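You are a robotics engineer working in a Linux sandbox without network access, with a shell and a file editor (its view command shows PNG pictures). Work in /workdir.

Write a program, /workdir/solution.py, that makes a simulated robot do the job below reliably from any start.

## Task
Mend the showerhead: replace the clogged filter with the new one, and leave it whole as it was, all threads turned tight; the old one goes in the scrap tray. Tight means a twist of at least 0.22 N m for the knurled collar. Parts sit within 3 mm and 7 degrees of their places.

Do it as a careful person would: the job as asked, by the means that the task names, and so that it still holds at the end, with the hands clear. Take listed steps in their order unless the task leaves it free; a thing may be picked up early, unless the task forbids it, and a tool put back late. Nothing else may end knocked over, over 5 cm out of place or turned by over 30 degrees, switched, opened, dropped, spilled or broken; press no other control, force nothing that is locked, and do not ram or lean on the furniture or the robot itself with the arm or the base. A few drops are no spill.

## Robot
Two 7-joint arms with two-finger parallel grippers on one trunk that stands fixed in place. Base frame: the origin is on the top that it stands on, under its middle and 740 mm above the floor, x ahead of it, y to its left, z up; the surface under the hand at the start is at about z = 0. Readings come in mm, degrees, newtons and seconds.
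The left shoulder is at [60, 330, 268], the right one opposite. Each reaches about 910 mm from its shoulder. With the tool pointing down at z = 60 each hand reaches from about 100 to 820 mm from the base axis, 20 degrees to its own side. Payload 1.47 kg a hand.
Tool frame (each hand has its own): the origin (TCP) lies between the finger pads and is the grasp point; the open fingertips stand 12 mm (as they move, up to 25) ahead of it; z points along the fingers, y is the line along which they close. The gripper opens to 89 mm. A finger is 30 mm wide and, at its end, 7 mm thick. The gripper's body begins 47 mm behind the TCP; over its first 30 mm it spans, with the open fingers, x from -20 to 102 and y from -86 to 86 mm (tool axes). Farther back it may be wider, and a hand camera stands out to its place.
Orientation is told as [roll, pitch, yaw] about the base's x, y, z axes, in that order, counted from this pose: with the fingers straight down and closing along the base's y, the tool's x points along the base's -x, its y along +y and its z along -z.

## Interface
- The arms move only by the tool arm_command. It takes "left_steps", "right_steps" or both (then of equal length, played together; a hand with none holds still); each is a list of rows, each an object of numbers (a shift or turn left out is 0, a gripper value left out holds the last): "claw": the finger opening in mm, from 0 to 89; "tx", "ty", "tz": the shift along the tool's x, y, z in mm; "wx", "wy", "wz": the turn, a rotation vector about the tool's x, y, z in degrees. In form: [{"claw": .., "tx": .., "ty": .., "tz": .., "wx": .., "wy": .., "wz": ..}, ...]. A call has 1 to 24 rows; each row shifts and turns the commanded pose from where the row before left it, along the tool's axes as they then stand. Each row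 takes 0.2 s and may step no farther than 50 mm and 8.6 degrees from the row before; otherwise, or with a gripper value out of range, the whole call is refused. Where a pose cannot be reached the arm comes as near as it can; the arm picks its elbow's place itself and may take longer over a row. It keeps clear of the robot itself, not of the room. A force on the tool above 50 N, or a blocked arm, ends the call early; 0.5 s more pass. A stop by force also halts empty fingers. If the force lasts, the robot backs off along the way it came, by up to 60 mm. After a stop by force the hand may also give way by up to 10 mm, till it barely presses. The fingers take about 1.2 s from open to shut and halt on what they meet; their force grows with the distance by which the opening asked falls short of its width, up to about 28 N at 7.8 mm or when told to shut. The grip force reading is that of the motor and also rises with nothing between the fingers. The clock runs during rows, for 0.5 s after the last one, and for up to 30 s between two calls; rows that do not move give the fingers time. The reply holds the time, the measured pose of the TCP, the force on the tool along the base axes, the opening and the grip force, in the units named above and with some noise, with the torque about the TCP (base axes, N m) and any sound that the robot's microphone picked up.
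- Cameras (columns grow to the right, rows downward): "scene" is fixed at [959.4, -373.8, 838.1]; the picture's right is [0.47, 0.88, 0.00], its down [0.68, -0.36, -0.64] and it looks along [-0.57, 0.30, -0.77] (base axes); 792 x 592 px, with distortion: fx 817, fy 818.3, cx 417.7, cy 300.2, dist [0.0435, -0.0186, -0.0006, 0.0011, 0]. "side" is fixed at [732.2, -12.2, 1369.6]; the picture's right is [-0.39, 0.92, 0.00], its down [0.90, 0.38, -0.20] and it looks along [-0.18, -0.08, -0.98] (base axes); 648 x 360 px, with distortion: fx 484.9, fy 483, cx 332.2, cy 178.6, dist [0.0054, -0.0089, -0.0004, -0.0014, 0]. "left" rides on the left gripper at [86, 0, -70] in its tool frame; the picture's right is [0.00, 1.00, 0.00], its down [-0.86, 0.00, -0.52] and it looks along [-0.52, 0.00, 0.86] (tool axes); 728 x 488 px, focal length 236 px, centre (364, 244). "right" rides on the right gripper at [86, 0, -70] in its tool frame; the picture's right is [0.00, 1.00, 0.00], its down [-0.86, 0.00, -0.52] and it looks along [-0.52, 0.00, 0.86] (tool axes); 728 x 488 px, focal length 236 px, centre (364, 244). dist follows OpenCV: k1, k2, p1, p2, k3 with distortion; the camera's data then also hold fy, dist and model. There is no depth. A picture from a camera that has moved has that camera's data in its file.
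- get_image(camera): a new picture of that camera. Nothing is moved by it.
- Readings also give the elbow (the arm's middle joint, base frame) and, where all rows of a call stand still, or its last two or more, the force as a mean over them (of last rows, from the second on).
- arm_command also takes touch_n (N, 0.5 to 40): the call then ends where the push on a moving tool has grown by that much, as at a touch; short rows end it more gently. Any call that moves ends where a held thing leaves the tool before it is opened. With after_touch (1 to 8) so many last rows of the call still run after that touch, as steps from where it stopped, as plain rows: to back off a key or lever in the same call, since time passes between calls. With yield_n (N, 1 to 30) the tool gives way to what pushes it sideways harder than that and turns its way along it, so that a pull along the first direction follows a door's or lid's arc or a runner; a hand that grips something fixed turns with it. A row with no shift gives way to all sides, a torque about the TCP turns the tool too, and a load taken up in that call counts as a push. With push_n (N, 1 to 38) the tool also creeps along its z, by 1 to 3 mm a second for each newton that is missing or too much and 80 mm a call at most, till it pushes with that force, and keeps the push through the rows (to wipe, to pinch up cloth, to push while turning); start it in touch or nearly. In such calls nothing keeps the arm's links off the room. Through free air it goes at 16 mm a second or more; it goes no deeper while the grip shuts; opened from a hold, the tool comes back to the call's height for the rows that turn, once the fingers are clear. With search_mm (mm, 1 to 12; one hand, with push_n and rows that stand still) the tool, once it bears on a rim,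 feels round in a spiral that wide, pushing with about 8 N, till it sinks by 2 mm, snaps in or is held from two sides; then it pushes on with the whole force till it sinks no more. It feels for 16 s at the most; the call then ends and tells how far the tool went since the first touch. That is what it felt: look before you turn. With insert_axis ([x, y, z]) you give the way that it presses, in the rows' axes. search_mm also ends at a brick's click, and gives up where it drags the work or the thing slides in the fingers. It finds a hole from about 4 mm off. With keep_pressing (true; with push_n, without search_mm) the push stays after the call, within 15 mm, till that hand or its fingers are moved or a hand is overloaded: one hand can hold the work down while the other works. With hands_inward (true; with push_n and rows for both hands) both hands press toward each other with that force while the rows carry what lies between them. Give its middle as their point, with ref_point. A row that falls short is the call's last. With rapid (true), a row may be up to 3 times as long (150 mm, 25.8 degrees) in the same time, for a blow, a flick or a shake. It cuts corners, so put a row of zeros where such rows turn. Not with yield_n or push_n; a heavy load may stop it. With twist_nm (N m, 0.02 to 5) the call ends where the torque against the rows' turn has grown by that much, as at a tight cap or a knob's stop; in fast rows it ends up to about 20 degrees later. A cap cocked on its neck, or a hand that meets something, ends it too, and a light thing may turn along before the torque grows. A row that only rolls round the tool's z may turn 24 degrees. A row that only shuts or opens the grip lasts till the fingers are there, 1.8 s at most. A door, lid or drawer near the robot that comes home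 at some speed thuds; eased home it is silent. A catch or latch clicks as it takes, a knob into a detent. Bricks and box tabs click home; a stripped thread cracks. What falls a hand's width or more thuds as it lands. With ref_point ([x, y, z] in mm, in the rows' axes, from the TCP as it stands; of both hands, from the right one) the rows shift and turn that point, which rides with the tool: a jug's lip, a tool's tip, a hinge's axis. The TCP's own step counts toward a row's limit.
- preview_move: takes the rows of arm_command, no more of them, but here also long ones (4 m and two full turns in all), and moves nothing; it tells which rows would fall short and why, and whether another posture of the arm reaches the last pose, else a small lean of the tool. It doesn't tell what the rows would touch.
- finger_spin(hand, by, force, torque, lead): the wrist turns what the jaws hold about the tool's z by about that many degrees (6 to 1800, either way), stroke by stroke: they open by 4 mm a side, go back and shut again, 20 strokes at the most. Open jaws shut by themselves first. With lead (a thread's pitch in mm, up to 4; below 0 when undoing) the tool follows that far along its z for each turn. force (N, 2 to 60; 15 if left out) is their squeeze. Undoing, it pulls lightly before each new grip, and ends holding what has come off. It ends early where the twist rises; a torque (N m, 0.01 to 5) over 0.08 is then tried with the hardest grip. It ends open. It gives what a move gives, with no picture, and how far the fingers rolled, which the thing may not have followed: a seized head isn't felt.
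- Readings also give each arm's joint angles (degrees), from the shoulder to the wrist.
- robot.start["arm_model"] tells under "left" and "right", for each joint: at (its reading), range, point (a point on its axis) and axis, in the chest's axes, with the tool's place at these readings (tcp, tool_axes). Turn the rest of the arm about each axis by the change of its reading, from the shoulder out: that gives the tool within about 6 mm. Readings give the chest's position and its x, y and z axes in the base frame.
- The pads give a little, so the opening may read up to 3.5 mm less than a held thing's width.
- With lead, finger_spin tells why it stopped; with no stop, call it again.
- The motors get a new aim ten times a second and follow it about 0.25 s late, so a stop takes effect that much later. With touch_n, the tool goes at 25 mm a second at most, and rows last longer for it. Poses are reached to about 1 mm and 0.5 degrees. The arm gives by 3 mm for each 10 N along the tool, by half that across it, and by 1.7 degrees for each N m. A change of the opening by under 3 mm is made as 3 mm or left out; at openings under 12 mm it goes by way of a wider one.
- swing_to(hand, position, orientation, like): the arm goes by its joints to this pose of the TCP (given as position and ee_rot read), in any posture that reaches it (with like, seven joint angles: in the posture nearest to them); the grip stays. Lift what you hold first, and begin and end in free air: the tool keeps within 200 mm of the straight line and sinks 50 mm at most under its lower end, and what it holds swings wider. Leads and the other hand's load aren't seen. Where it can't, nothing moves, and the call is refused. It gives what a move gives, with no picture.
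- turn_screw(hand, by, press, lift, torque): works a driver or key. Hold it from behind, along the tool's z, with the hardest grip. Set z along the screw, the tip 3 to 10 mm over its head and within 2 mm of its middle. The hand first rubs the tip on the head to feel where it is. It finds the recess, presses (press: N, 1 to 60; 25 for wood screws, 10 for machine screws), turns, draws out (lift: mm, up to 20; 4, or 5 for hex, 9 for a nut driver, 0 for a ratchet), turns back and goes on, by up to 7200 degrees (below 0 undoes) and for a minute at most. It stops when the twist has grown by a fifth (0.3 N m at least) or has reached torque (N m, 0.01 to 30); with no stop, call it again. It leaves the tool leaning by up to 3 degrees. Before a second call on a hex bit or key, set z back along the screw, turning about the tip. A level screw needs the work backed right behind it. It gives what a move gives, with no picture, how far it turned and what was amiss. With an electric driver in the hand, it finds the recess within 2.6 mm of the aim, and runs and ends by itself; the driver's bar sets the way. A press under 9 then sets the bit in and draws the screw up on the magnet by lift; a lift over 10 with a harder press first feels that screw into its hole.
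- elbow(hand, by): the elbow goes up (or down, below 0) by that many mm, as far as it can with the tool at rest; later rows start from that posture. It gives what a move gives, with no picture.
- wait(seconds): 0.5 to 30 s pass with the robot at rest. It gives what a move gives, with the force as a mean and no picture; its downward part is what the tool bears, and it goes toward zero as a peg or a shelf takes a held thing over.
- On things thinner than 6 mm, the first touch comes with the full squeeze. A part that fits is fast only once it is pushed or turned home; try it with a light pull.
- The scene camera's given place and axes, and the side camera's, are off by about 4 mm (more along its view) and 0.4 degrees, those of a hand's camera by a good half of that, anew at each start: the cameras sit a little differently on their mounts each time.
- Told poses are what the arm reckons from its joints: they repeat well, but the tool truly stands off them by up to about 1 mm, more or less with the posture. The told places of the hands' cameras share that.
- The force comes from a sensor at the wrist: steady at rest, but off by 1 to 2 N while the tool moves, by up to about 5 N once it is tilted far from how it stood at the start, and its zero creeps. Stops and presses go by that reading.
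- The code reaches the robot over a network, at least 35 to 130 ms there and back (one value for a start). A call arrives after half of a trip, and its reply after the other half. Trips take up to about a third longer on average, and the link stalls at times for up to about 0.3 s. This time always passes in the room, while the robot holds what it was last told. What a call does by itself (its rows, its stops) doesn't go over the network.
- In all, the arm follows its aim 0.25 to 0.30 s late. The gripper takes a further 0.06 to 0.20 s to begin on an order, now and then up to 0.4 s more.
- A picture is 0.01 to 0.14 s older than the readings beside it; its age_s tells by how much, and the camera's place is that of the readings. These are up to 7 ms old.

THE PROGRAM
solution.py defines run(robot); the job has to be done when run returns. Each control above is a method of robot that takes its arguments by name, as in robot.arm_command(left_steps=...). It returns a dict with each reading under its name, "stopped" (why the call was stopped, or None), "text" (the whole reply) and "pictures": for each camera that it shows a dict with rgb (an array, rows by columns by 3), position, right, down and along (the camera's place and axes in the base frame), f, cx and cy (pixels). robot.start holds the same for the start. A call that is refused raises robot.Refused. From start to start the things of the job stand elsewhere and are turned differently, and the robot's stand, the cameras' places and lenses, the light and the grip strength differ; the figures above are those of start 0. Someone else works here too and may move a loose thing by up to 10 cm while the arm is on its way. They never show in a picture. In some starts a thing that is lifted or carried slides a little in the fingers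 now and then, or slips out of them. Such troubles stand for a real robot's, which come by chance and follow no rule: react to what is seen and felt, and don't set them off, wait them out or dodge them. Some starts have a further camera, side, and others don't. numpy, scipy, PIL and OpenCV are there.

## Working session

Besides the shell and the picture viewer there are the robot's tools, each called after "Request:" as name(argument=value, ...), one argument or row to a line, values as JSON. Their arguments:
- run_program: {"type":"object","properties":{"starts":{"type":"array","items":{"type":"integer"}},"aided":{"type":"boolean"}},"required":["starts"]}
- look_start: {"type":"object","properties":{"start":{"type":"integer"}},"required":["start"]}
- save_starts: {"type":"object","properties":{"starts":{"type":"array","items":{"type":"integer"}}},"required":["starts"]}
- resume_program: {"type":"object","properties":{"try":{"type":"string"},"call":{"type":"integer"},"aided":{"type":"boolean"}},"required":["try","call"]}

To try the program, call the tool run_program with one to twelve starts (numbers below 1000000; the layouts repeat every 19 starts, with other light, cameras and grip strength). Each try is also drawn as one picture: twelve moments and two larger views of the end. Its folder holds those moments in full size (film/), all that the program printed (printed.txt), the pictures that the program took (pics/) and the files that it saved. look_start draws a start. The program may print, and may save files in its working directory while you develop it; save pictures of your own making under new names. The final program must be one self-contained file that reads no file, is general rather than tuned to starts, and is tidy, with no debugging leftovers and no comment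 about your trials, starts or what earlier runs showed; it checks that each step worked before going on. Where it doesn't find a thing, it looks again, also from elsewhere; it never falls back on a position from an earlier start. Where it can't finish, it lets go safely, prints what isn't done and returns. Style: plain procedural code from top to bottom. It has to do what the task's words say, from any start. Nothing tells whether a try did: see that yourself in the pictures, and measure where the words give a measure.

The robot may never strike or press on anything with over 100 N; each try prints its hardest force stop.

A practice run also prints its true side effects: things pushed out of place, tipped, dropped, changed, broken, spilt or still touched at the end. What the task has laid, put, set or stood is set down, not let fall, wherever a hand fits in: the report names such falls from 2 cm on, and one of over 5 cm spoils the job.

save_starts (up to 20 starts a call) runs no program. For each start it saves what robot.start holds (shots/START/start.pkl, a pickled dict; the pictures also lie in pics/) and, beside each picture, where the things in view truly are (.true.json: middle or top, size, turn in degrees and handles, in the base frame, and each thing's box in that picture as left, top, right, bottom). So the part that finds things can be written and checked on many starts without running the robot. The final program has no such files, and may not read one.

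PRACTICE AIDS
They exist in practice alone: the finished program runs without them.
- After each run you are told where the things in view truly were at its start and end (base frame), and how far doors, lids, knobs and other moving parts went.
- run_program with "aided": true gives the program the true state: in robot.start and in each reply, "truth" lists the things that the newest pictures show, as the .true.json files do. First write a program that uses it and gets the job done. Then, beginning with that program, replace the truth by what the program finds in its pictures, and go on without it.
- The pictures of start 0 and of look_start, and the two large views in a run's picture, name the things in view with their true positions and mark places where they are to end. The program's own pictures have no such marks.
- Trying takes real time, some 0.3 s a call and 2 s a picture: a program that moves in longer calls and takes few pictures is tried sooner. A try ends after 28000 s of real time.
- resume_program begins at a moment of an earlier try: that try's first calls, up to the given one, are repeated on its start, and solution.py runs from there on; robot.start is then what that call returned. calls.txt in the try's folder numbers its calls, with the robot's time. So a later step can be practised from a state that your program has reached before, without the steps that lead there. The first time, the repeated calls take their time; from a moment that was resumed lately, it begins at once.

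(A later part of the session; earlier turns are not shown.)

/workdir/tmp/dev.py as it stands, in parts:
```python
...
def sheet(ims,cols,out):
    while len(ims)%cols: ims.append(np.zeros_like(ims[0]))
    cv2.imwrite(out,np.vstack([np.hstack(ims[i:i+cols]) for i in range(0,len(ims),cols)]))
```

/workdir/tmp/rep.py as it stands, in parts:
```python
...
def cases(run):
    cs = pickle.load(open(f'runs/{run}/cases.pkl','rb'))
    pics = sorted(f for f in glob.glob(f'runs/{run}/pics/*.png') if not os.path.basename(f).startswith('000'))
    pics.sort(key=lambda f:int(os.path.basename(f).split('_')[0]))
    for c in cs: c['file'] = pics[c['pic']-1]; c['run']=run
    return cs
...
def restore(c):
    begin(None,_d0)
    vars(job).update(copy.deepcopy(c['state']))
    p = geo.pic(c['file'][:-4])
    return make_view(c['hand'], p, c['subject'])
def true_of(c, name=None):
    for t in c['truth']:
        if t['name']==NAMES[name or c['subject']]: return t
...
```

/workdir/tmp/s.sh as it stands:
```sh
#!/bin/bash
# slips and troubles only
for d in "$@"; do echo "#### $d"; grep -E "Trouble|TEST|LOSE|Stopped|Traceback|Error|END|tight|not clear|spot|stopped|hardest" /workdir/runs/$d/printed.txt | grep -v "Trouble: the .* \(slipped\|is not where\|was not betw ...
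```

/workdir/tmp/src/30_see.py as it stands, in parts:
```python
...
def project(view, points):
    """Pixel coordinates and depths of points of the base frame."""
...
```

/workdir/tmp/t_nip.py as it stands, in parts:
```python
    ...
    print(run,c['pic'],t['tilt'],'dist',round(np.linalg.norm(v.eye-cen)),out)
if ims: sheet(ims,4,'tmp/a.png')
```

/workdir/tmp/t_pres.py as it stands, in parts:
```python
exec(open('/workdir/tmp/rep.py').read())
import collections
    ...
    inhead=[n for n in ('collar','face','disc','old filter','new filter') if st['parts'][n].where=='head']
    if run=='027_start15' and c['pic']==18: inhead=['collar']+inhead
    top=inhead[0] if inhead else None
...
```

Request:
run_program(
  starts=[17,18,0,2],
  aided=true,
)

```text
start 17: the program ran to its end; ended at 687 s after 372 calls; force stops 0; side effects: none; picture: runs/028_start17/film.png
truly, at the start (base frame, mm): new filter middle [26.0, 92.0, 30.0], turned 103.0 degrees; spray face middle [175.0, 150.0, 96.0], turned -90.0 degrees; knurled collar middle [175.0, 150.0, 79.0], turned -90.0 degrees; scrap tray top [143.0, -60.0, 4.0], turned -72.0 degrees; leaflet middle [495.0, 202.0, 133.0], turned -83.0 degrees; scrap tray middle [143.0, -60.0, 14.0], turned -72.0 degrees
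truly, at the end (base frame, mm): new filter middle [175.0, 151.0, 74.0], turned -128.0 degrees; diffuser disc middle [175.0, 151.0, 102.0], turned 151.0 degrees; spray face middle [175.0, 150.0, 96.0], turned 152.0 degrees; knurled collar middle [175.0, 150.0, 79.0], turned 152.0 degrees; clogged filter middle [143.0, -62.0, 34.0], turned -90.0 degrees; scrap tray top [143.0, -60.0, 4.0], turned -72.0 degrees; scrap tray middle [143.0, -60.0, 14.0], turned -72.0 degrees; leaflet middle [495.0, 202.0, 133.0], turned -83.0 degrees; tape measure middle [545.0, -130.0, 33.0], turned -3.0 degrees
truly, parts that move: small spray bottle trigger turns from 0 (shut) to 20 (open) degrees: -0 at the start, -0 to -0 on the way, -0 at the end
, 0.3, -0.0, 0.1, 0.0, 0.2] j [34.0, 17.0, 29.0, 122.0, -12.0, 44.0, 50.0] elb 39
   sight [c295 p53 t518] collar right [0.78] table [295.6, 102.2, 10.3] [0.01, 0.0, 1.0] TRUE [295.0, 102.0, 10.0] tilt 0 yaw 3.0
      move [c297 p53 t524] False [295.9, 102.5, 24.5, 0.2, 0.0, -160.1] goal [295.6, 102.2, 24.3, 0.0, 0.0, -160.0] F [-0.1, 0.0, -0.2] T [0.0, -0.02, -0.01] w 76.0 
   sight [c299 p54 t525] collar right [0.81] table [295.7, 102.0, 10.5] [0.01, 0.0, 1.0] TRUE [295.0, 102.0, 10.0] tilt 0 yaw 3.0
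   travel [c303 p54 t534] right [200.0, 150.0, 182.0, 0.0, 0.0, -0.0] off [0.2, -0.1, -0.1, 0.1, 0.1, -0.1] j [31.0, 12.0, 45.0, 114.0, -9.0, 58.0, -99.0] elb 38
   grip  [c305 p55 t536] collar [0.83, 0.83] in hand [-0.7, 0.1, 14.6] 0.4 change [-0.3, 0.1, 0.3] -> [201.3, 149.9, 168.1] TRUE [201.0, 150.0, 168.0] tilt 1 yaw 163.0
   sight [c307 p56 t538] face right [0.84] head [175.9, 149.6, 96.2] [-0.0, 0.0, 1.0] TRUE [175.0, 150.0, 96.0] tilt 0 yaw 152.0
TEST SLIP [c310 p56 t547] collar [176.0, 150.0, 104.0] pitch 0 w 43.9
   LOSE [c312 p56 t552] collar slipped out of the fingers [] [175.9, 150.5, 104.0] TRUE [201.0, 150.0, 168.0] tilt 1 yaw 163.0
Trouble: the collar slipped out of the fingers.
   travel [c316 p56 t556] right [175.0, 150.0, 153.0, 0.0, 0.0, 0.0] off [-0.3, -0.2, -1.8, 0.0, 0.2, -0.1] j [33.0, 14.0, 46.0, 118.0, -12.0, 53.0, -95.0] elb 45
   sight [c318 p57 t557] collar right [0.81] head [174.9, 150.0, 85.1] [-0.0, 0.0, 1.0] TRUE [175.0, 150.0, 85.0] tilt 0 yaw 165.0
   travel [c322 p57 t566] right [175.0, 150.0, 154.0, 0.0, 0.0, 200.0] off [-0.4, -0.7, -1.0, 0.1, 0.1, 0.1] j [38.0, 12.0, 40.0, 119.0, -10.0, 52.0, 64.0] elb 35
      move [c323 p57 t569] False [175.6, 150.4, 98.0, 0.0, 0.2, -159.8] goal [175.5, 149.9, 98.9, 0.0, 0.0, 200.0] F [0.0, 0.4, 0.0] T [-0.03, 0.01, 0.02] w 68.0 
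      move [c362 p57 t674] True [177.1, 150.4, 92.2, 0.3, 0.0, -167.1] goal [175.5, 149.9, 91.4, 0.0, 0.0, 110.0] F [2.1, 1.8, -0.2] T [-0.16, -0.03, -0.23] w 57.2 
   down True [0.61] 79 [175.4 150.   84.3] TRUE [175.0, 150.0, 79.0] tilt 0 yaw 152.0 TRUE [175.0, 150.0, 96.0] tilt 0 yaw 152.0
The collar is tightened with 0.52 N m.
== [c370 p58 t683] get_clear [] cpu 107
   travel [c372 p58 t687] right [260.0, -30.0, 340.0, 0.0, 0.0, 115.0] off [0.8, -0.1, -0.3, -0.1, -0.2, 0.4] j [26.0, -26.0, 24.0, 121.0, 10.0, 82.0, 110.0] elb 60
The new filter is in, the showerhead is whole and tight, and the clogged filter is in the scrap tray.
END [c372 p58 t687] cpu 107

start 18: the program ran to its end; ended at 695 s after 377 calls; force stops 0; side effects: none; picture: runs/028_start18/film.png
truly, at the start (base frame, mm): new filter middle [366.0, -291.0, 30.0], turned 143.0 degrees; spray face middle [400.0, -75.0, 96.0], turned 0.0 degrees; knurled collar middle [400.0, -75.0, 79.0], turned 0.0 degrees; scrap tray top [697.0, 47.0, 4.0], turned -12.0 degrees; leaflet middle [376.0, 107.0, 133.0], turned 0.0 degrees; scrap tray middle [697.0, 47.0, 14.0], turned -12.0 degrees
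truly, at the end (base frame, mm): new filter middle [400.0, -75.0, 74.0], turned 132.0 degrees; diffuser disc middle [400.0, -75.0, 102.0], turned 53.0 degrees; spray face middle [401.0, -75.0, 96.0], turned 2.0 degrees; knurled collar middle [400.0, -75.0, 79.0], turned 142.0 degrees; clogged filter middle [701.0, 53.0, 34.0], turned 0.0 degrees; scrap tray top [697.0, 47.0, 4.0], turned -12.0 degrees; tape measure middle [681.0, 295.0, 33.0], turned 87.0 degrees; leaflet middle [376.0, 107.0, 133.0], turned 0.0 degrees; scrap tray middle [697.0, 47.0, 14.0], turned -12.0 degrees; small spray bottle middle [940.0, 335.0, 112.0], turned -20.0 degrees
[c308 p69 t537] face right [0.79, 0.8] head [400.5, -75.1, 96.1] [-0.0, 0.01, 1.0] TRUE [400.0, -75.0, 96.0] tilt 0 yaw 2.0
   travel [c313 p69 t546] right [352.0, -195.0, 92.0, 0.0, 0.0, -80.0] off [0.0, 0.0, 0.0, 0.0, 0.0, 0.0] j [-118.0, 18.0, 140.0, 157.0, -18.0, 39.0, -62.0] elb 60
   sight [c315 p70 t547] collar right [0.78] table [352.1, -195.4, 10.3] [-0.01, 0.01, 1.0] TRUE [352.0, -196.0, 10.0] tilt 0 yaw 115.0
      move [c317 p70 t553] False [352.5, -195.9, 24.3, 0.2, -0.2, -80.2] goal [352.1, -195.4, 24.2, 0.0, 0.0, -80.0] F [0.0, -0.8, 0.5] T [0.1, -0.01, 0.01] w 75.6 
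   sight [c319 p71 t554] collar right [0.81] table [351.9, -195.4, 10.1] [-0.0, 0.0, 1.0] TRUE [352.0, -196.0, 10.0] tilt 0 yaw 115.0
   travel [c323 p71 t563] right [435.0, -105.0, 152.0, 0.0, 0.0, -40.0] off [0.1, -0.0, -0.1, 0.1, -0.0, -0.2] j [-100.0, 1.0, 131.0, 131.0, -1.0, 50.0, -108.0] elb 4
   grip  [c325 p72 t564] collar [0.79, 0.79] in hand [0.2, -0.0, 14.7] 0.1 change [-0.5, -0.0, 0.4] -> [434.8, -104.6, 137.8] TRUE [435.0, -105.0, 138.0] tilt 0 yaw 155.0
   sight [c327 p73 t567] face right [0.84] head [400.5, -74.5, 96.2] [-0.01, 0.0, 1.0] TRUE [400.0, -75.0, 96.0] tilt 0 yaw 2.0
      move [c329 p73 t574] True [399.8, -75.3, 99.5, -0.3, 0.0, -40.2] goal [400.1, -75.3, 95.6, 0.0, 0.1, -40.2] F [0.2, -0.4, 0.6] T [0.07, 0.03, 0.02] w 56.0 [399.6, -75.3, 84.8]
   sight [c332 p74 t577] collar right [0.65, 0.65] head [399.5, -75.0, 84.9] [-0.01, 0.01, 1.0] TRUE [400.0, -75.0, 85.0] tilt 0 yaw 155.0
   travel [c336 p74 t584] right [400.0, -75.0, 154.0, 0.0, 0.0, 280.0] off [0.1, -0.1, -0.3, -0.1, -0.1, -0.1] j [-92.0, 4.0, 129.0, 133.0, -5.0, 50.0, -59.0] elb 17
      move [c337 p74 t587] False [400.3, -75.3, 98.8, -0.1, -0.2, -80.1] goal [399.9, -75.2, 98.9, 0.0, 0.0, 280.0] F [0.4, -0.9, 0.2] T [0.12, 0.04, 0.01] w 68.3 
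      move [c367 p74 t681] True [399.7, -75.8, 92.8, 0.0, 0.0, -85.1] goal [399.9, -75.2, 91.3, 0.0, 0.0, 160.0] F [0.2, -1.7, 1.1] T [0.1, 0.3, -0.03] w 57.1 
   down True [0.65] 79 [400.  -75.   79.3] TRUE [400.0, -75.0, 79.0] tilt 0 yaw 142.0 TRUE [401.0, -75.0, 96.0] tilt 0 yaw 2.0
The collar is tightened with 0.65 N m.
== [c375 p75 t689] get_clear [] cpu 130
   travel [c377 p75 t695] right [560.0, -130.0, 340.0, 0.0, 0.0, 161.0] off [-0.3, 0.9, 0.2, 0.1, 0.1, 0.2] j [-113.0, -19.0, 124.0, 83.0, 16.0, 86.0, 30.0] elb 59
The new filter is in, the showerhead is whole and tight, and the clogged filter is in the scrap tray.
END [c377 p75 t695] cpu 131

start 0: the program ran to its end; ended at 703 s after 385 calls; force stops 0; side effects: none; picture: runs/028_start0/film.png
truly, at the start (base frame, mm): new filter middle [269.0, -78.0, 30.0], turned 75.0 degrees; spray face middle [400.0, -75.0, 96.0], turned 0.0 degrees; knurled collar middle [400.0, -75.0, 79.0], turned 0.0 degrees; scrap tray top [696.0, -2.0, 4.0], turned -7.0 degrees; leaflet middle [284.0, 122.0, 133.0], turned 6.0 degrees
truly, at the end (base frame, mm): new filter middle [321.0, -40.0, 17.0], turned 176.0 degrees; diffuser disc middle [532.0, -81.0, 5.0], turned -7.0 degrees; spray face middle [375.0, -195.0, 15.0], turned 0.0 degrees; knurled collar middle [496.0, -172.0, 10.0], turned 115.0 degrees; clogged filter middle [700.0, -4.0, 34.0], turned 20.0 degrees; scrap tray top [696.0, -2.0, 4.0], turned -7.0 degrees; leaflet middle [284.0, 122.0, 133.0], turned 6.0 degrees; scrap tray middle [696.0, -2.0, 14.0], turned -7.0 degrees
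truly, parts that move: small spray bottle trigger turns from 0 (shut) to 20 (open) degrees: -0 at the start, -0 to -0 on the way, -0 at the end
] elb 23
   spot [c339 p94 t612] new filter 0.16 ([316.0, -43.0, 17.5], [0.38, 0.92, 0.0])
   travel [c342 p94 t622] right [399.0, -75.0, 153.0, 0.0, 0.0, 160.0] off [-0.6, 0.9, -0.4, -0.1, -0.1, -0.1] j [50.0, -3.0, -12.0, 134.0, -1.0, 49.0, 58.0] elb 3
   LOSE [c344 p95 t623] new filter is not where it was expected [0.08, 0.18] [399.3, -74.8, 74.0] TRUE [321.0, -40.0, 17.0] tilt 91 yaw 176.0
   travel [c347 p95 t632] left [460.0, 80.0, 420.0, 0.0, 0.0, 42.0] off [0.0, 0.1, -0.2, -0.1, -0.1, -0.1] j [34.0, 2.0, -2.0, 84.0, 0.0, 95.0, -106.0] elb 1
   travel [c349 p95 t636] right [360.0, -130.0, 340.0, 0.0, 0.0, 124.0] off [0.1, 0.2, 0.3, -0.1, 0.1, 0.1] j [45.0, -23.0, -9.0, 121.0, -4.0, 82.0, 94.0] elb 21
   spot [c353 p99 t636] new filter 0.17 ([325.0, -38.0, 17.5], [0.38, 0.92, 0.0])
   travel [c357 p99 t649] right [399.0, -75.0, 153.0, 0.0, 0.0, 300.0] off [-0.3, 0.6, 0.1, 0.0, -0.1, 0.0] j [69.0, -3.0, -32.0, 133.0, -2.0, 50.0, -81.0] elb 9
   LOSE [c359 p100 t650] new filter is not where it was expected [0.13, 0.22] [399.3, -74.8, 74.0] TRUE [321.0, -40.0, 17.0] tilt 91 yaw 176.0
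   travel [c361 p100 t657] left [460.0, 130.0, 420.0, 0.0, 0.0, -180.0] off [0.1, -0.3, -0.1, -0.1, 0.0, 0.0] j [29.0, -3.0, -2.0, 89.0, -0.0, 94.0, 27.0] elb 1
   travel [c363 p100 t662] right [160.0, 20.0, 340.0, 0.0, 0.0, -179.0] off [0.1, 0.1, 0.4, -0.1, -0.1, -0.0] j [62.0, -23.0, 10.0, 120.0, 4.0, 82.0, 69.0] elb 23
   spot [c367 p104 t662] new filter 0.16 ([318.0, -47.0, 17.5], [0.38, 0.92, 0.0])
   travel [c369 p104 t672] left [660.0, 180.0, 340.0, 0.0, 0.0, -51.0] off [0.1, 0.3, -0.1, -0.1, 0.1, 0.1] j [22.0, 35.0, -16.0, 50.0, 9.0, 96.0, 139.0] elb 17
   travel [c372 p104 t681] right [-290.0, -130.0, 340.0, 0.0, 0.0, -61.0] off [0.0, -0.5, 1.4, -0.1, -0.1, 0.1] j [103.0, -20.0, 39.0, 113.0, 13.0, 83.0, 19.0] elb 68
   spot [c376 p108 t681] new filter 0.18 ([325.0, -38.0, 17.5], [0.38, 0.92, 0.0])
   travel [c378 p108 t691] left [410.0, 80.0, 420.0, 0.0, 0.0, 160.0] off [-0.2, 0.2, 0.1, -0.1, 0.2, -0.1] j [33.0, -7.0, 3.0, 93.0, 0.0, 94.0, 16.0] elb 3
   travel [c381 p108 t702] right [460.0, -130.0, 340.0, 0.0, 0.0, 98.0] off [0.5, -0.7, -0.5, 0.1, 0.0, 0.1] j [42.0, -6.0, -14.0, 105.0, -2.0, 81.0, 109.0] elb 8
   spot [c385 p112 t702] new filter 0.2 ([338.0, -55.0, 30.0], [-0.0, -0.0, -1.0])
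Stopped, as the new filter was not found. Not done: putting the showerhead together with the new filter.
== [c385 p112 t702] get_clear [] cpu 184
END [c385 p112 t702] cpu 184

start 2: the program ran to its end; ended at 958 s after 513 calls; force stops 0; side effects: none; picture: runs/028_start2/film.png
truly, at the start (base frame, mm): new filter middle [378.0, -42.0, 30.0], turned 43.0 degrees; spray face middle [500.0, -75.0, 96.0], turned 0.0 degrees; knurled collar middle [500.0, -75.0, 79.0], turned 0.0 degrees; scrap tray top [705.0, -99.0, 4.0], turned 22.0 degrees; leaflet middle [508.0, 167.0, 133.0], turned 7.0 degrees
truly, at the end (base frame, mm): new filter middle [500.0, -75.0, 74.0], turned 42.0 degrees; diffuser disc middle [499.0, -75.0, 102.0], turned -1.0 degrees; spray face middle [500.0, -75.0, 96.0], turned 49.0 degrees; knurled collar middle [500.0, -75.0, 79.0], turned 122.0 degrees; clogged filter middle [707.0, -100.0, 34.0], turned 0.0 degrees; scrap tray top [705.0, -99.0, 4.0], turned 22.0 degrees; leaflet middle [508.0, 167.0, 133.0], turned 7.0 degrees; scrap tray middle [705.0, -99.0, 14.0], turned 22.0 degrees
truly, parts that move: small spray bottle trigger turns from 0 (shut) to 20 (open) degrees: -0 at the start, -0 to -0 on the way, -0 at the end
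1]
   sight [c442 p88 t790] face right [0.79, 0.79] head [499.0, -75.1, 96.1] [0.0, 0.0, 1.0] TRUE [500.0, -75.0, 96.0] tilt 0 yaw 49.0
   travel [c446 p88 t798] right [407.0, -171.0, 92.0, 0.0, 0.0, 270.0] off [-0.1, -0.6, 0.1, 0.1, -0.2, 0.2] j [8.0, -4.0, 16.0, 146.0, 1.0, 37.0, -67.0] elb 5
   sight [c448 p89 t799] collar right [0.67, 0.68] table [406.5, -171.8, 10.3] [0.0, 0.0, 1.0] TRUE [407.0, -172.0, 10.0] tilt 0 yaw 119.0
      move [c450 p89 t808] False [407.0, -171.8, 23.6, 0.0, 0.1, -90.0] goal [406.5, -171.8, 24.2, 0.0, 0.0, 270.0] F [0.3, 0.9, -0.3] T [-0.14, 0.03, 0.01] w 76.4 
   sight [c452 p90 t809] collar right [0.8] table [406.7, -171.5, 10.2] [0.0, 0.0, 1.0] TRUE [407.0, -172.0, 10.0] tilt 0 yaw 119.0
   travel [c456 p90 t818] right [515.0, -118.0, 152.0, 0.0, 0.0, -70.0] off [-0.1, -0.2, -0.3, 0.1, 0.1, 0.0] j [9.0, 11.0, 16.0, 117.0, -3.0, 52.0, -83.0] elb 14
   grip  [c458 p91 t819] collar [0.75, 0.75] in hand [-0.2, -0.1, 14.0] 0.4 change [-0.3, -0.1, 0.3] -> [514.5, -118.0, 137.7] TRUE [515.0, -118.0, 138.0] tilt 0 yaw 134.0
   sight [c460 p92 t822] face right [0.85] head [498.9, -74.7, 96.1] [0.0, 0.0, 1.0] TRUE [500.0, -75.0, 96.0] tilt 0 yaw 49.0
      move [c462 p92 t830] True [499.3, -75.1, 98.8, 0.1, 0.5, -70.0] goal [499.3, -75.0, 95.0, 0.0, 0.4, -70.0] F [0.0, 0.6, -0.1] T [-0.13, 0.08, -0.01] w 57.7 [499.3, -75.1, 84.8]
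   sight [c465 p93 t832] collar right [0.65, 0.64] head [499.3, -74.9, 84.9] [-0.0, 0.01, 1.0] TRUE [500.0, -75.0, 85.0] tilt 0 yaw 134.0
   travel [c469 p93 t840] right [499.0, -75.0, 154.0, 0.0, 0.0, 270.0] off [-0.0, 0.1, -0.2, -0.1, 0.1, 0.1] j [15.0, 12.0, 16.0, 115.0, -4.0, 53.0, -57.0] elb 16
      move [c470 p93 t842] False [499.5, -75.4, 99.2, 0.2, -0.1, -89.9] goal [499.2, -75.1, 98.9, 0.0, 0.0, 270.0] F [0.4, 0.7, -0.4] T [-0.1, 0.04, 0.0] w 67.5 
      move [c500 p93 t940] True [499.2, -75.1, 92.6, -0.2, -0.3, -99.4] goal [499.2, -75.1, 91.3, 0.0, 0.0, 150.0] F [-1.9, 1.8, -0.3] T [0.08, 0.04, -0.25] w 56.0 
   down True [0.65] 79 [499.2 -75.1  84.7] TRUE [500.0, -75.0, 79.0] tilt 0 yaw 122.0 TRUE [500.0, -75.0, 96.0] tilt 0 yaw 49.0
The collar is tightened with 0.56 N m.
== [c511 p94 t952] get_clear [] cpu 198
   travel [c513 p94 t958] right [560.0, -230.0, 340.0, 0.0, 0.0, 111.0] off [1.2, 0.2, -0.1, -0.1, -0.1, 0.3] j [7.0, 7.0, 5.0, 91.0, -0.0, 83.0, 80.0] elb 2
The new filter is in, the showerhead is whole and tight, and the clogged filter is in the scrap tray.
END [c513 p94 t958] cpu 199
```

```bash
cd /workdir; tmp/s.sh 028_start17 028_start18 028_start2; tmp/s.sh 028_start0 | head -30
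```

```text
#### 028_start17
spot [c14] new filter 0.48 ([22,87,30],[0,0,1])
TEST SLIP [c123] disc [344,-90,62] pitch 0 w 0.0
LOSE [c125] disc slipped out of the fingers [] [344.1,-89.9,62.4] TRUE [343,-90,79] tilt 0 yaw -88.0
spot [c130] disc 0.62 ([330,-100,4.5],[-0,-0,-1])
Trouble: the right arm was held up: out of reach.
Trouble: the right hand finds no way to [ 140.  175.  194.    0.  -15. -215.].
TEST SLIP [c200] new filter [68,101,287] pitch -15 w 0.0
LOSE [c202] new filter slipped out of the fingers [] [68.2,101.2,287.3] TRUE [26,92,30] tilt 0 yaw 103.0
LOSE [c207] new filter is not where it was expected [0.15,0.24] [175.5,149.9,74] TRUE [107,89,30] tilt 0 yaw 132.0
spot [c211] new filter 0.56 ([102,87,30],[0,0,1])
TEST SLIP [c310] collar [176,150,104] pitch 0 w 43.9
LOSE [c312] collar slipped out of the fingers [] [175.9,150.5,104] TRUE [201,150,168] tilt 1 yaw 163.0
The collar is tightened with 0.52 N m.
The new filter is in,the showerhead is whole and tight,and the clogged filter is in the scrap tray.
END [c372] cpu 107
#### 028_start18
spot [c16] new filter 0.59 ([365,-295,30],[0,0,1])
TEST SLIP [c118] disc [329,-76,163] pitch 0 w 0.0
LOSE [c120] disc slipped out of the fingers [] [328.6,-75.5,162.7] TRUE [400,-75,102] tilt 0 yaw 0.0
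LOSE [c125] disc is not where it was expected [0.11,0.25] [399.9,-75.2,101.5] TRUE [229,-45,5] tilt 180 yaw 57.0
spot [c129] disc 0.57 ([228,-48,4.5],[-0,-0,-1])
Trouble: the scrap tray has been moved.
TEST SLIP [c176] new filter [365,-291,92] pitch 0 w 0.0
LOSE [c178] new filter slipped out of the fingers [] [365.1,-290.9,92.3] TRUE [366,-291,30] tilt 0 yaw 143.0
spot [c182] new filter 0.57 ([363,-291,30],[0,0,1])
TEST SLIP [c222] disc [229,-46,29] pitch 0 w 0.0
LOSE [c224] disc slipped out of the fingers [] [228.6,-46.1,28.7] TRUE [229,-45,5] tilt 180 yaw 57.0
spot [c229] disc 0.67 ([238,-42,4.5],[-0,-0,-1])
TEST SLIP [c269] face [520,-123,78] pitch 0 w 0.0
LOSE [c271] face slipped out of the fingers [] [519.9,-123.4,77.6] TRUE [520,-123,15] tilt 0 yaw 0.0
LOSE [c277] face is not where it was expected [0.19,0.2] [399.9,-75.2,96.2] TRUE [528,-111,15] tilt 0 yaw 2.0
spot [c281] face 0.57 ([524,-113,15.2],[-0,-0,-1])
The collar is tightened with 0.65 N m.
The new filter is in,the showerhead is whole and tight,and the clogged filter is in the scrap tray.
END [c377] cpu 131
#### 028_start2
spot [c15] new filter 0.65 ([384,-50,30],[0,0,1])
TEST SLIP [c79] collar [403,-171,30] pitch 0 w 0.0
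LOSE [c81] collar slipped out of the fingers [] [403.4,-170.9,30] TRUE [404,-171,85] tilt 0 yaw 119.0
LOSE [c87] collar is not where it was expected [0.39,0.49] [499.2,-75.1,85] TRUE [407,-172,10] tilt 0 yaw 119.0
spot [c91] collar 0.69 ([405,-175,10.2],[0,0,1])
TEST SLIP [c126] disc [500,-75,112] pitch 0 w 0.0
LOSE [c128] disc slipped out of the fingers [] [500.1,-75,111.7] TRUE [500,-76,102] tilt 0 yaw -1.0
TEST SLIP [c146] disc [499,-75,147] pitch 0 w 0.0
LOSE [c148] disc slipped out of the fingers [] [499.3,-75.2,147] TRUE [499,-76,102] tilt 0 yaw -1.0
LOSE [c209] new filter slipped out of the fingers [] [376.3,-42.4,105] TRUE [378,-42,30] tilt 0 yaw 43.0
LOSE [c214] new filter is not where it was expected [0.12,0.18] [499.2,-75.1,74] TRUE [378,-42,30] tilt 0 yaw 42.0
spot [c218] new filter 0.52 ([379,-37,30],[0,0,1])
TEST SLIP [c295] face [569,-23,123] pitch 0 w 0.0
LOSE [c297] face slipped out of the fingers [] [569.4,-23.4,123.3] TRUE [596,-3,15] tilt 0 yaw -2.0
LOSE [c303] face is not where it was expected [0.18,0.25] [499.2,-75.1,96.2] TRUE [659,47,15] tilt 180 yaw 129.0
spot [c307] face 0.73 ([664,44,15.2],[-0,-0,-1])
Trouble: the face has slid in the fingers.
LOSE [c360] face slipped out of the fingers [] [519.4,-175,179.8] TRUE [547,-244,90] tilt 7 yaw -158.0
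LOSE [c366] face is not where it was expected [0.18,0.19] [499.2,-75.1,96.2] TRUE [621,-323,15] tilt 180 yaw -13.0
spot [c370] face 0.72 ([617,-323,15.2],[-0,-0,-1])
The collar is tightened with 0.56 N m.
The new filter is in,the showerhead is whole and tight,and the clogged filter is in the scrap tray.
END [c513] cpu 199
#### 028_start0
spot [c15] new filter 0.64 ([265,-77,30],[0,0,1])
TEST SLIP [c123] disc [519,-51,63] pitch 0 w 0.0
LOSE [c125] disc slipped out of the fingers [] [518.9,-50.8,62.8] TRUE [520,-52,80] tilt 0 yaw 0.0
LOSE [c131] disc is not where it was expected [0.09,0.24] [399.3,-74.8,101.5] TRUE [532,-81,5] tilt 0 yaw -7.0
spot [c135] disc 0.75 ([532,-83,4.5],[-0,-0,-1])
LOSE [c177] new filter slipped out of the fingers [] [316.9,-91.2,187.1] TRUE [269,-78,30] tilt 0 yaw 75.0
LOSE [c182] new filter is not where it was expected [0.13,0.29] [399.3,-74.8,74] TRUE [303,-90,30] tilt 0 yaw 73.0
spot [c186] new filter 0.53 ([300,-90,30],[0,0,1])
TEST SLIP [c203] new filter [303,-91,101] pitch 0 w 0.0
LOSE [c205] new filter slipped out of the fingers [] [303,-90.9,101] TRUE [303,-90,30] tilt 0 yaw 73.0
LOSE [c211] new filter is not where it was expected [0.1,0.19] [399.3,-74.8,74] TRUE [321,-40,17] tilt 91 yaw 176.0
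spot [c215] new filter 0.53 ([319,-39,17.5],[0.38,0.92,0])
LOSE [c224] new filter cannot be taken where it seems to be [] [319.8,-40.1,17.8] TRUE [321,-40,17] tilt 91 yaw 176.0
Trouble: the new filter cannot be taken where it seems to be.
LOSE [c230] new filter is not where it was expected [0.12,0.19] [399.3,-74.8,74] TRUE [321,-40,17] tilt 91 yaw 176.0
spot [c238] new filter 0.29 ([323,-38,17.5],[0.38,0.92,0])
spot [c246] new filter 0.3 ([318,-37,17.5],[0.38,0.92,0])
LOSE [c256] new filter cannot be taken where it seems to be [] [319.7,-39.4,17.5] TRUE [321,-40,17] tilt 91 yaw 176.0
Trouble: the new filter cannot be taken where it seems to be.
spot [c266] new filter 0.24 ([325,-38,17.5],[0.38,0.92,0])
LOSE [c276] new filter cannot be taken where it seems to be [] [319.9,-39.5,17.5] TRUE [321,-40,17] tilt 91 yaw 176.0
Trouble: the new filter cannot be taken where it seems to be.
LOSE [c281] new filter is not where it was expected [0.12,0.22] [399.3,-74.8,74] TRUE [321,-40,17] tilt 91 yaw 176.0
spot [c290] new filter 0.3 ([333,3,17.5],[-0,-1,0])
LOSE [c295] new filter is not where it was expected [0.3,0.35] [333,3,17.5] TRUE [321,-40,17] tilt 91 yaw 176.0
LOSE [c301] new filter is not where it was expected [0.13,0.2] [399.3,-74.8,74] TRUE [321,-40,17] tilt 91 yaw 176.0
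spot [c310] new filter 0.23 ([329,1,17.5],[-0,-1,0])
LOSE [c315] new filter is not where it was expected [0.24,0.41] [329,1,17.5] TRUE [321,-40,17] tilt 91 yaw 176.0
spot [c325] new filter 0.15 ([318,-43,17.5],[0.38,0.92,0])
```

```bash
cd /workdir; cat > tmp/t_disc.py <<'EOF'
exec(open('/workdir/tmp/rep.py').read())
ims={0:[],180:[]}
for run in ['028_start18','027_start15','028_start17','028_start2']:
  for c in cases(run):
    if c['subject']!='disc': continue
    t=true_of(c)
    if not t or t['tilt'] not in ims: continue
    v=restore(c); cen=np.array(t['centre'],float)
    if np.linalg.norm(v.eye-cen)>135: continue
    rgb=cv2.imread(c['file'])
    u,w=project(v,cen)[0].astype(int); h=45
    im=cv2.resize(rgb[w-h:w+h,u-h:u+h],None,fx=3.5,fy=3.5,interpolation=cv2.INTER_CUBIC)
    cv2.putText(im,f"{run[4:]} {c['pic']} tilt {t['tilt']}",(3,12),0,.45,(0,255,255),1)
    ims[t['tilt']].append(im)
print({k:len(v) for k,v in ims.items()})
sheet(ims[0][:4]+ims[180][:4],4,'tmp/a.png')
EOF
python3 tmp/t_disc.py
```

```text
{0: 12, 180: 9}
```

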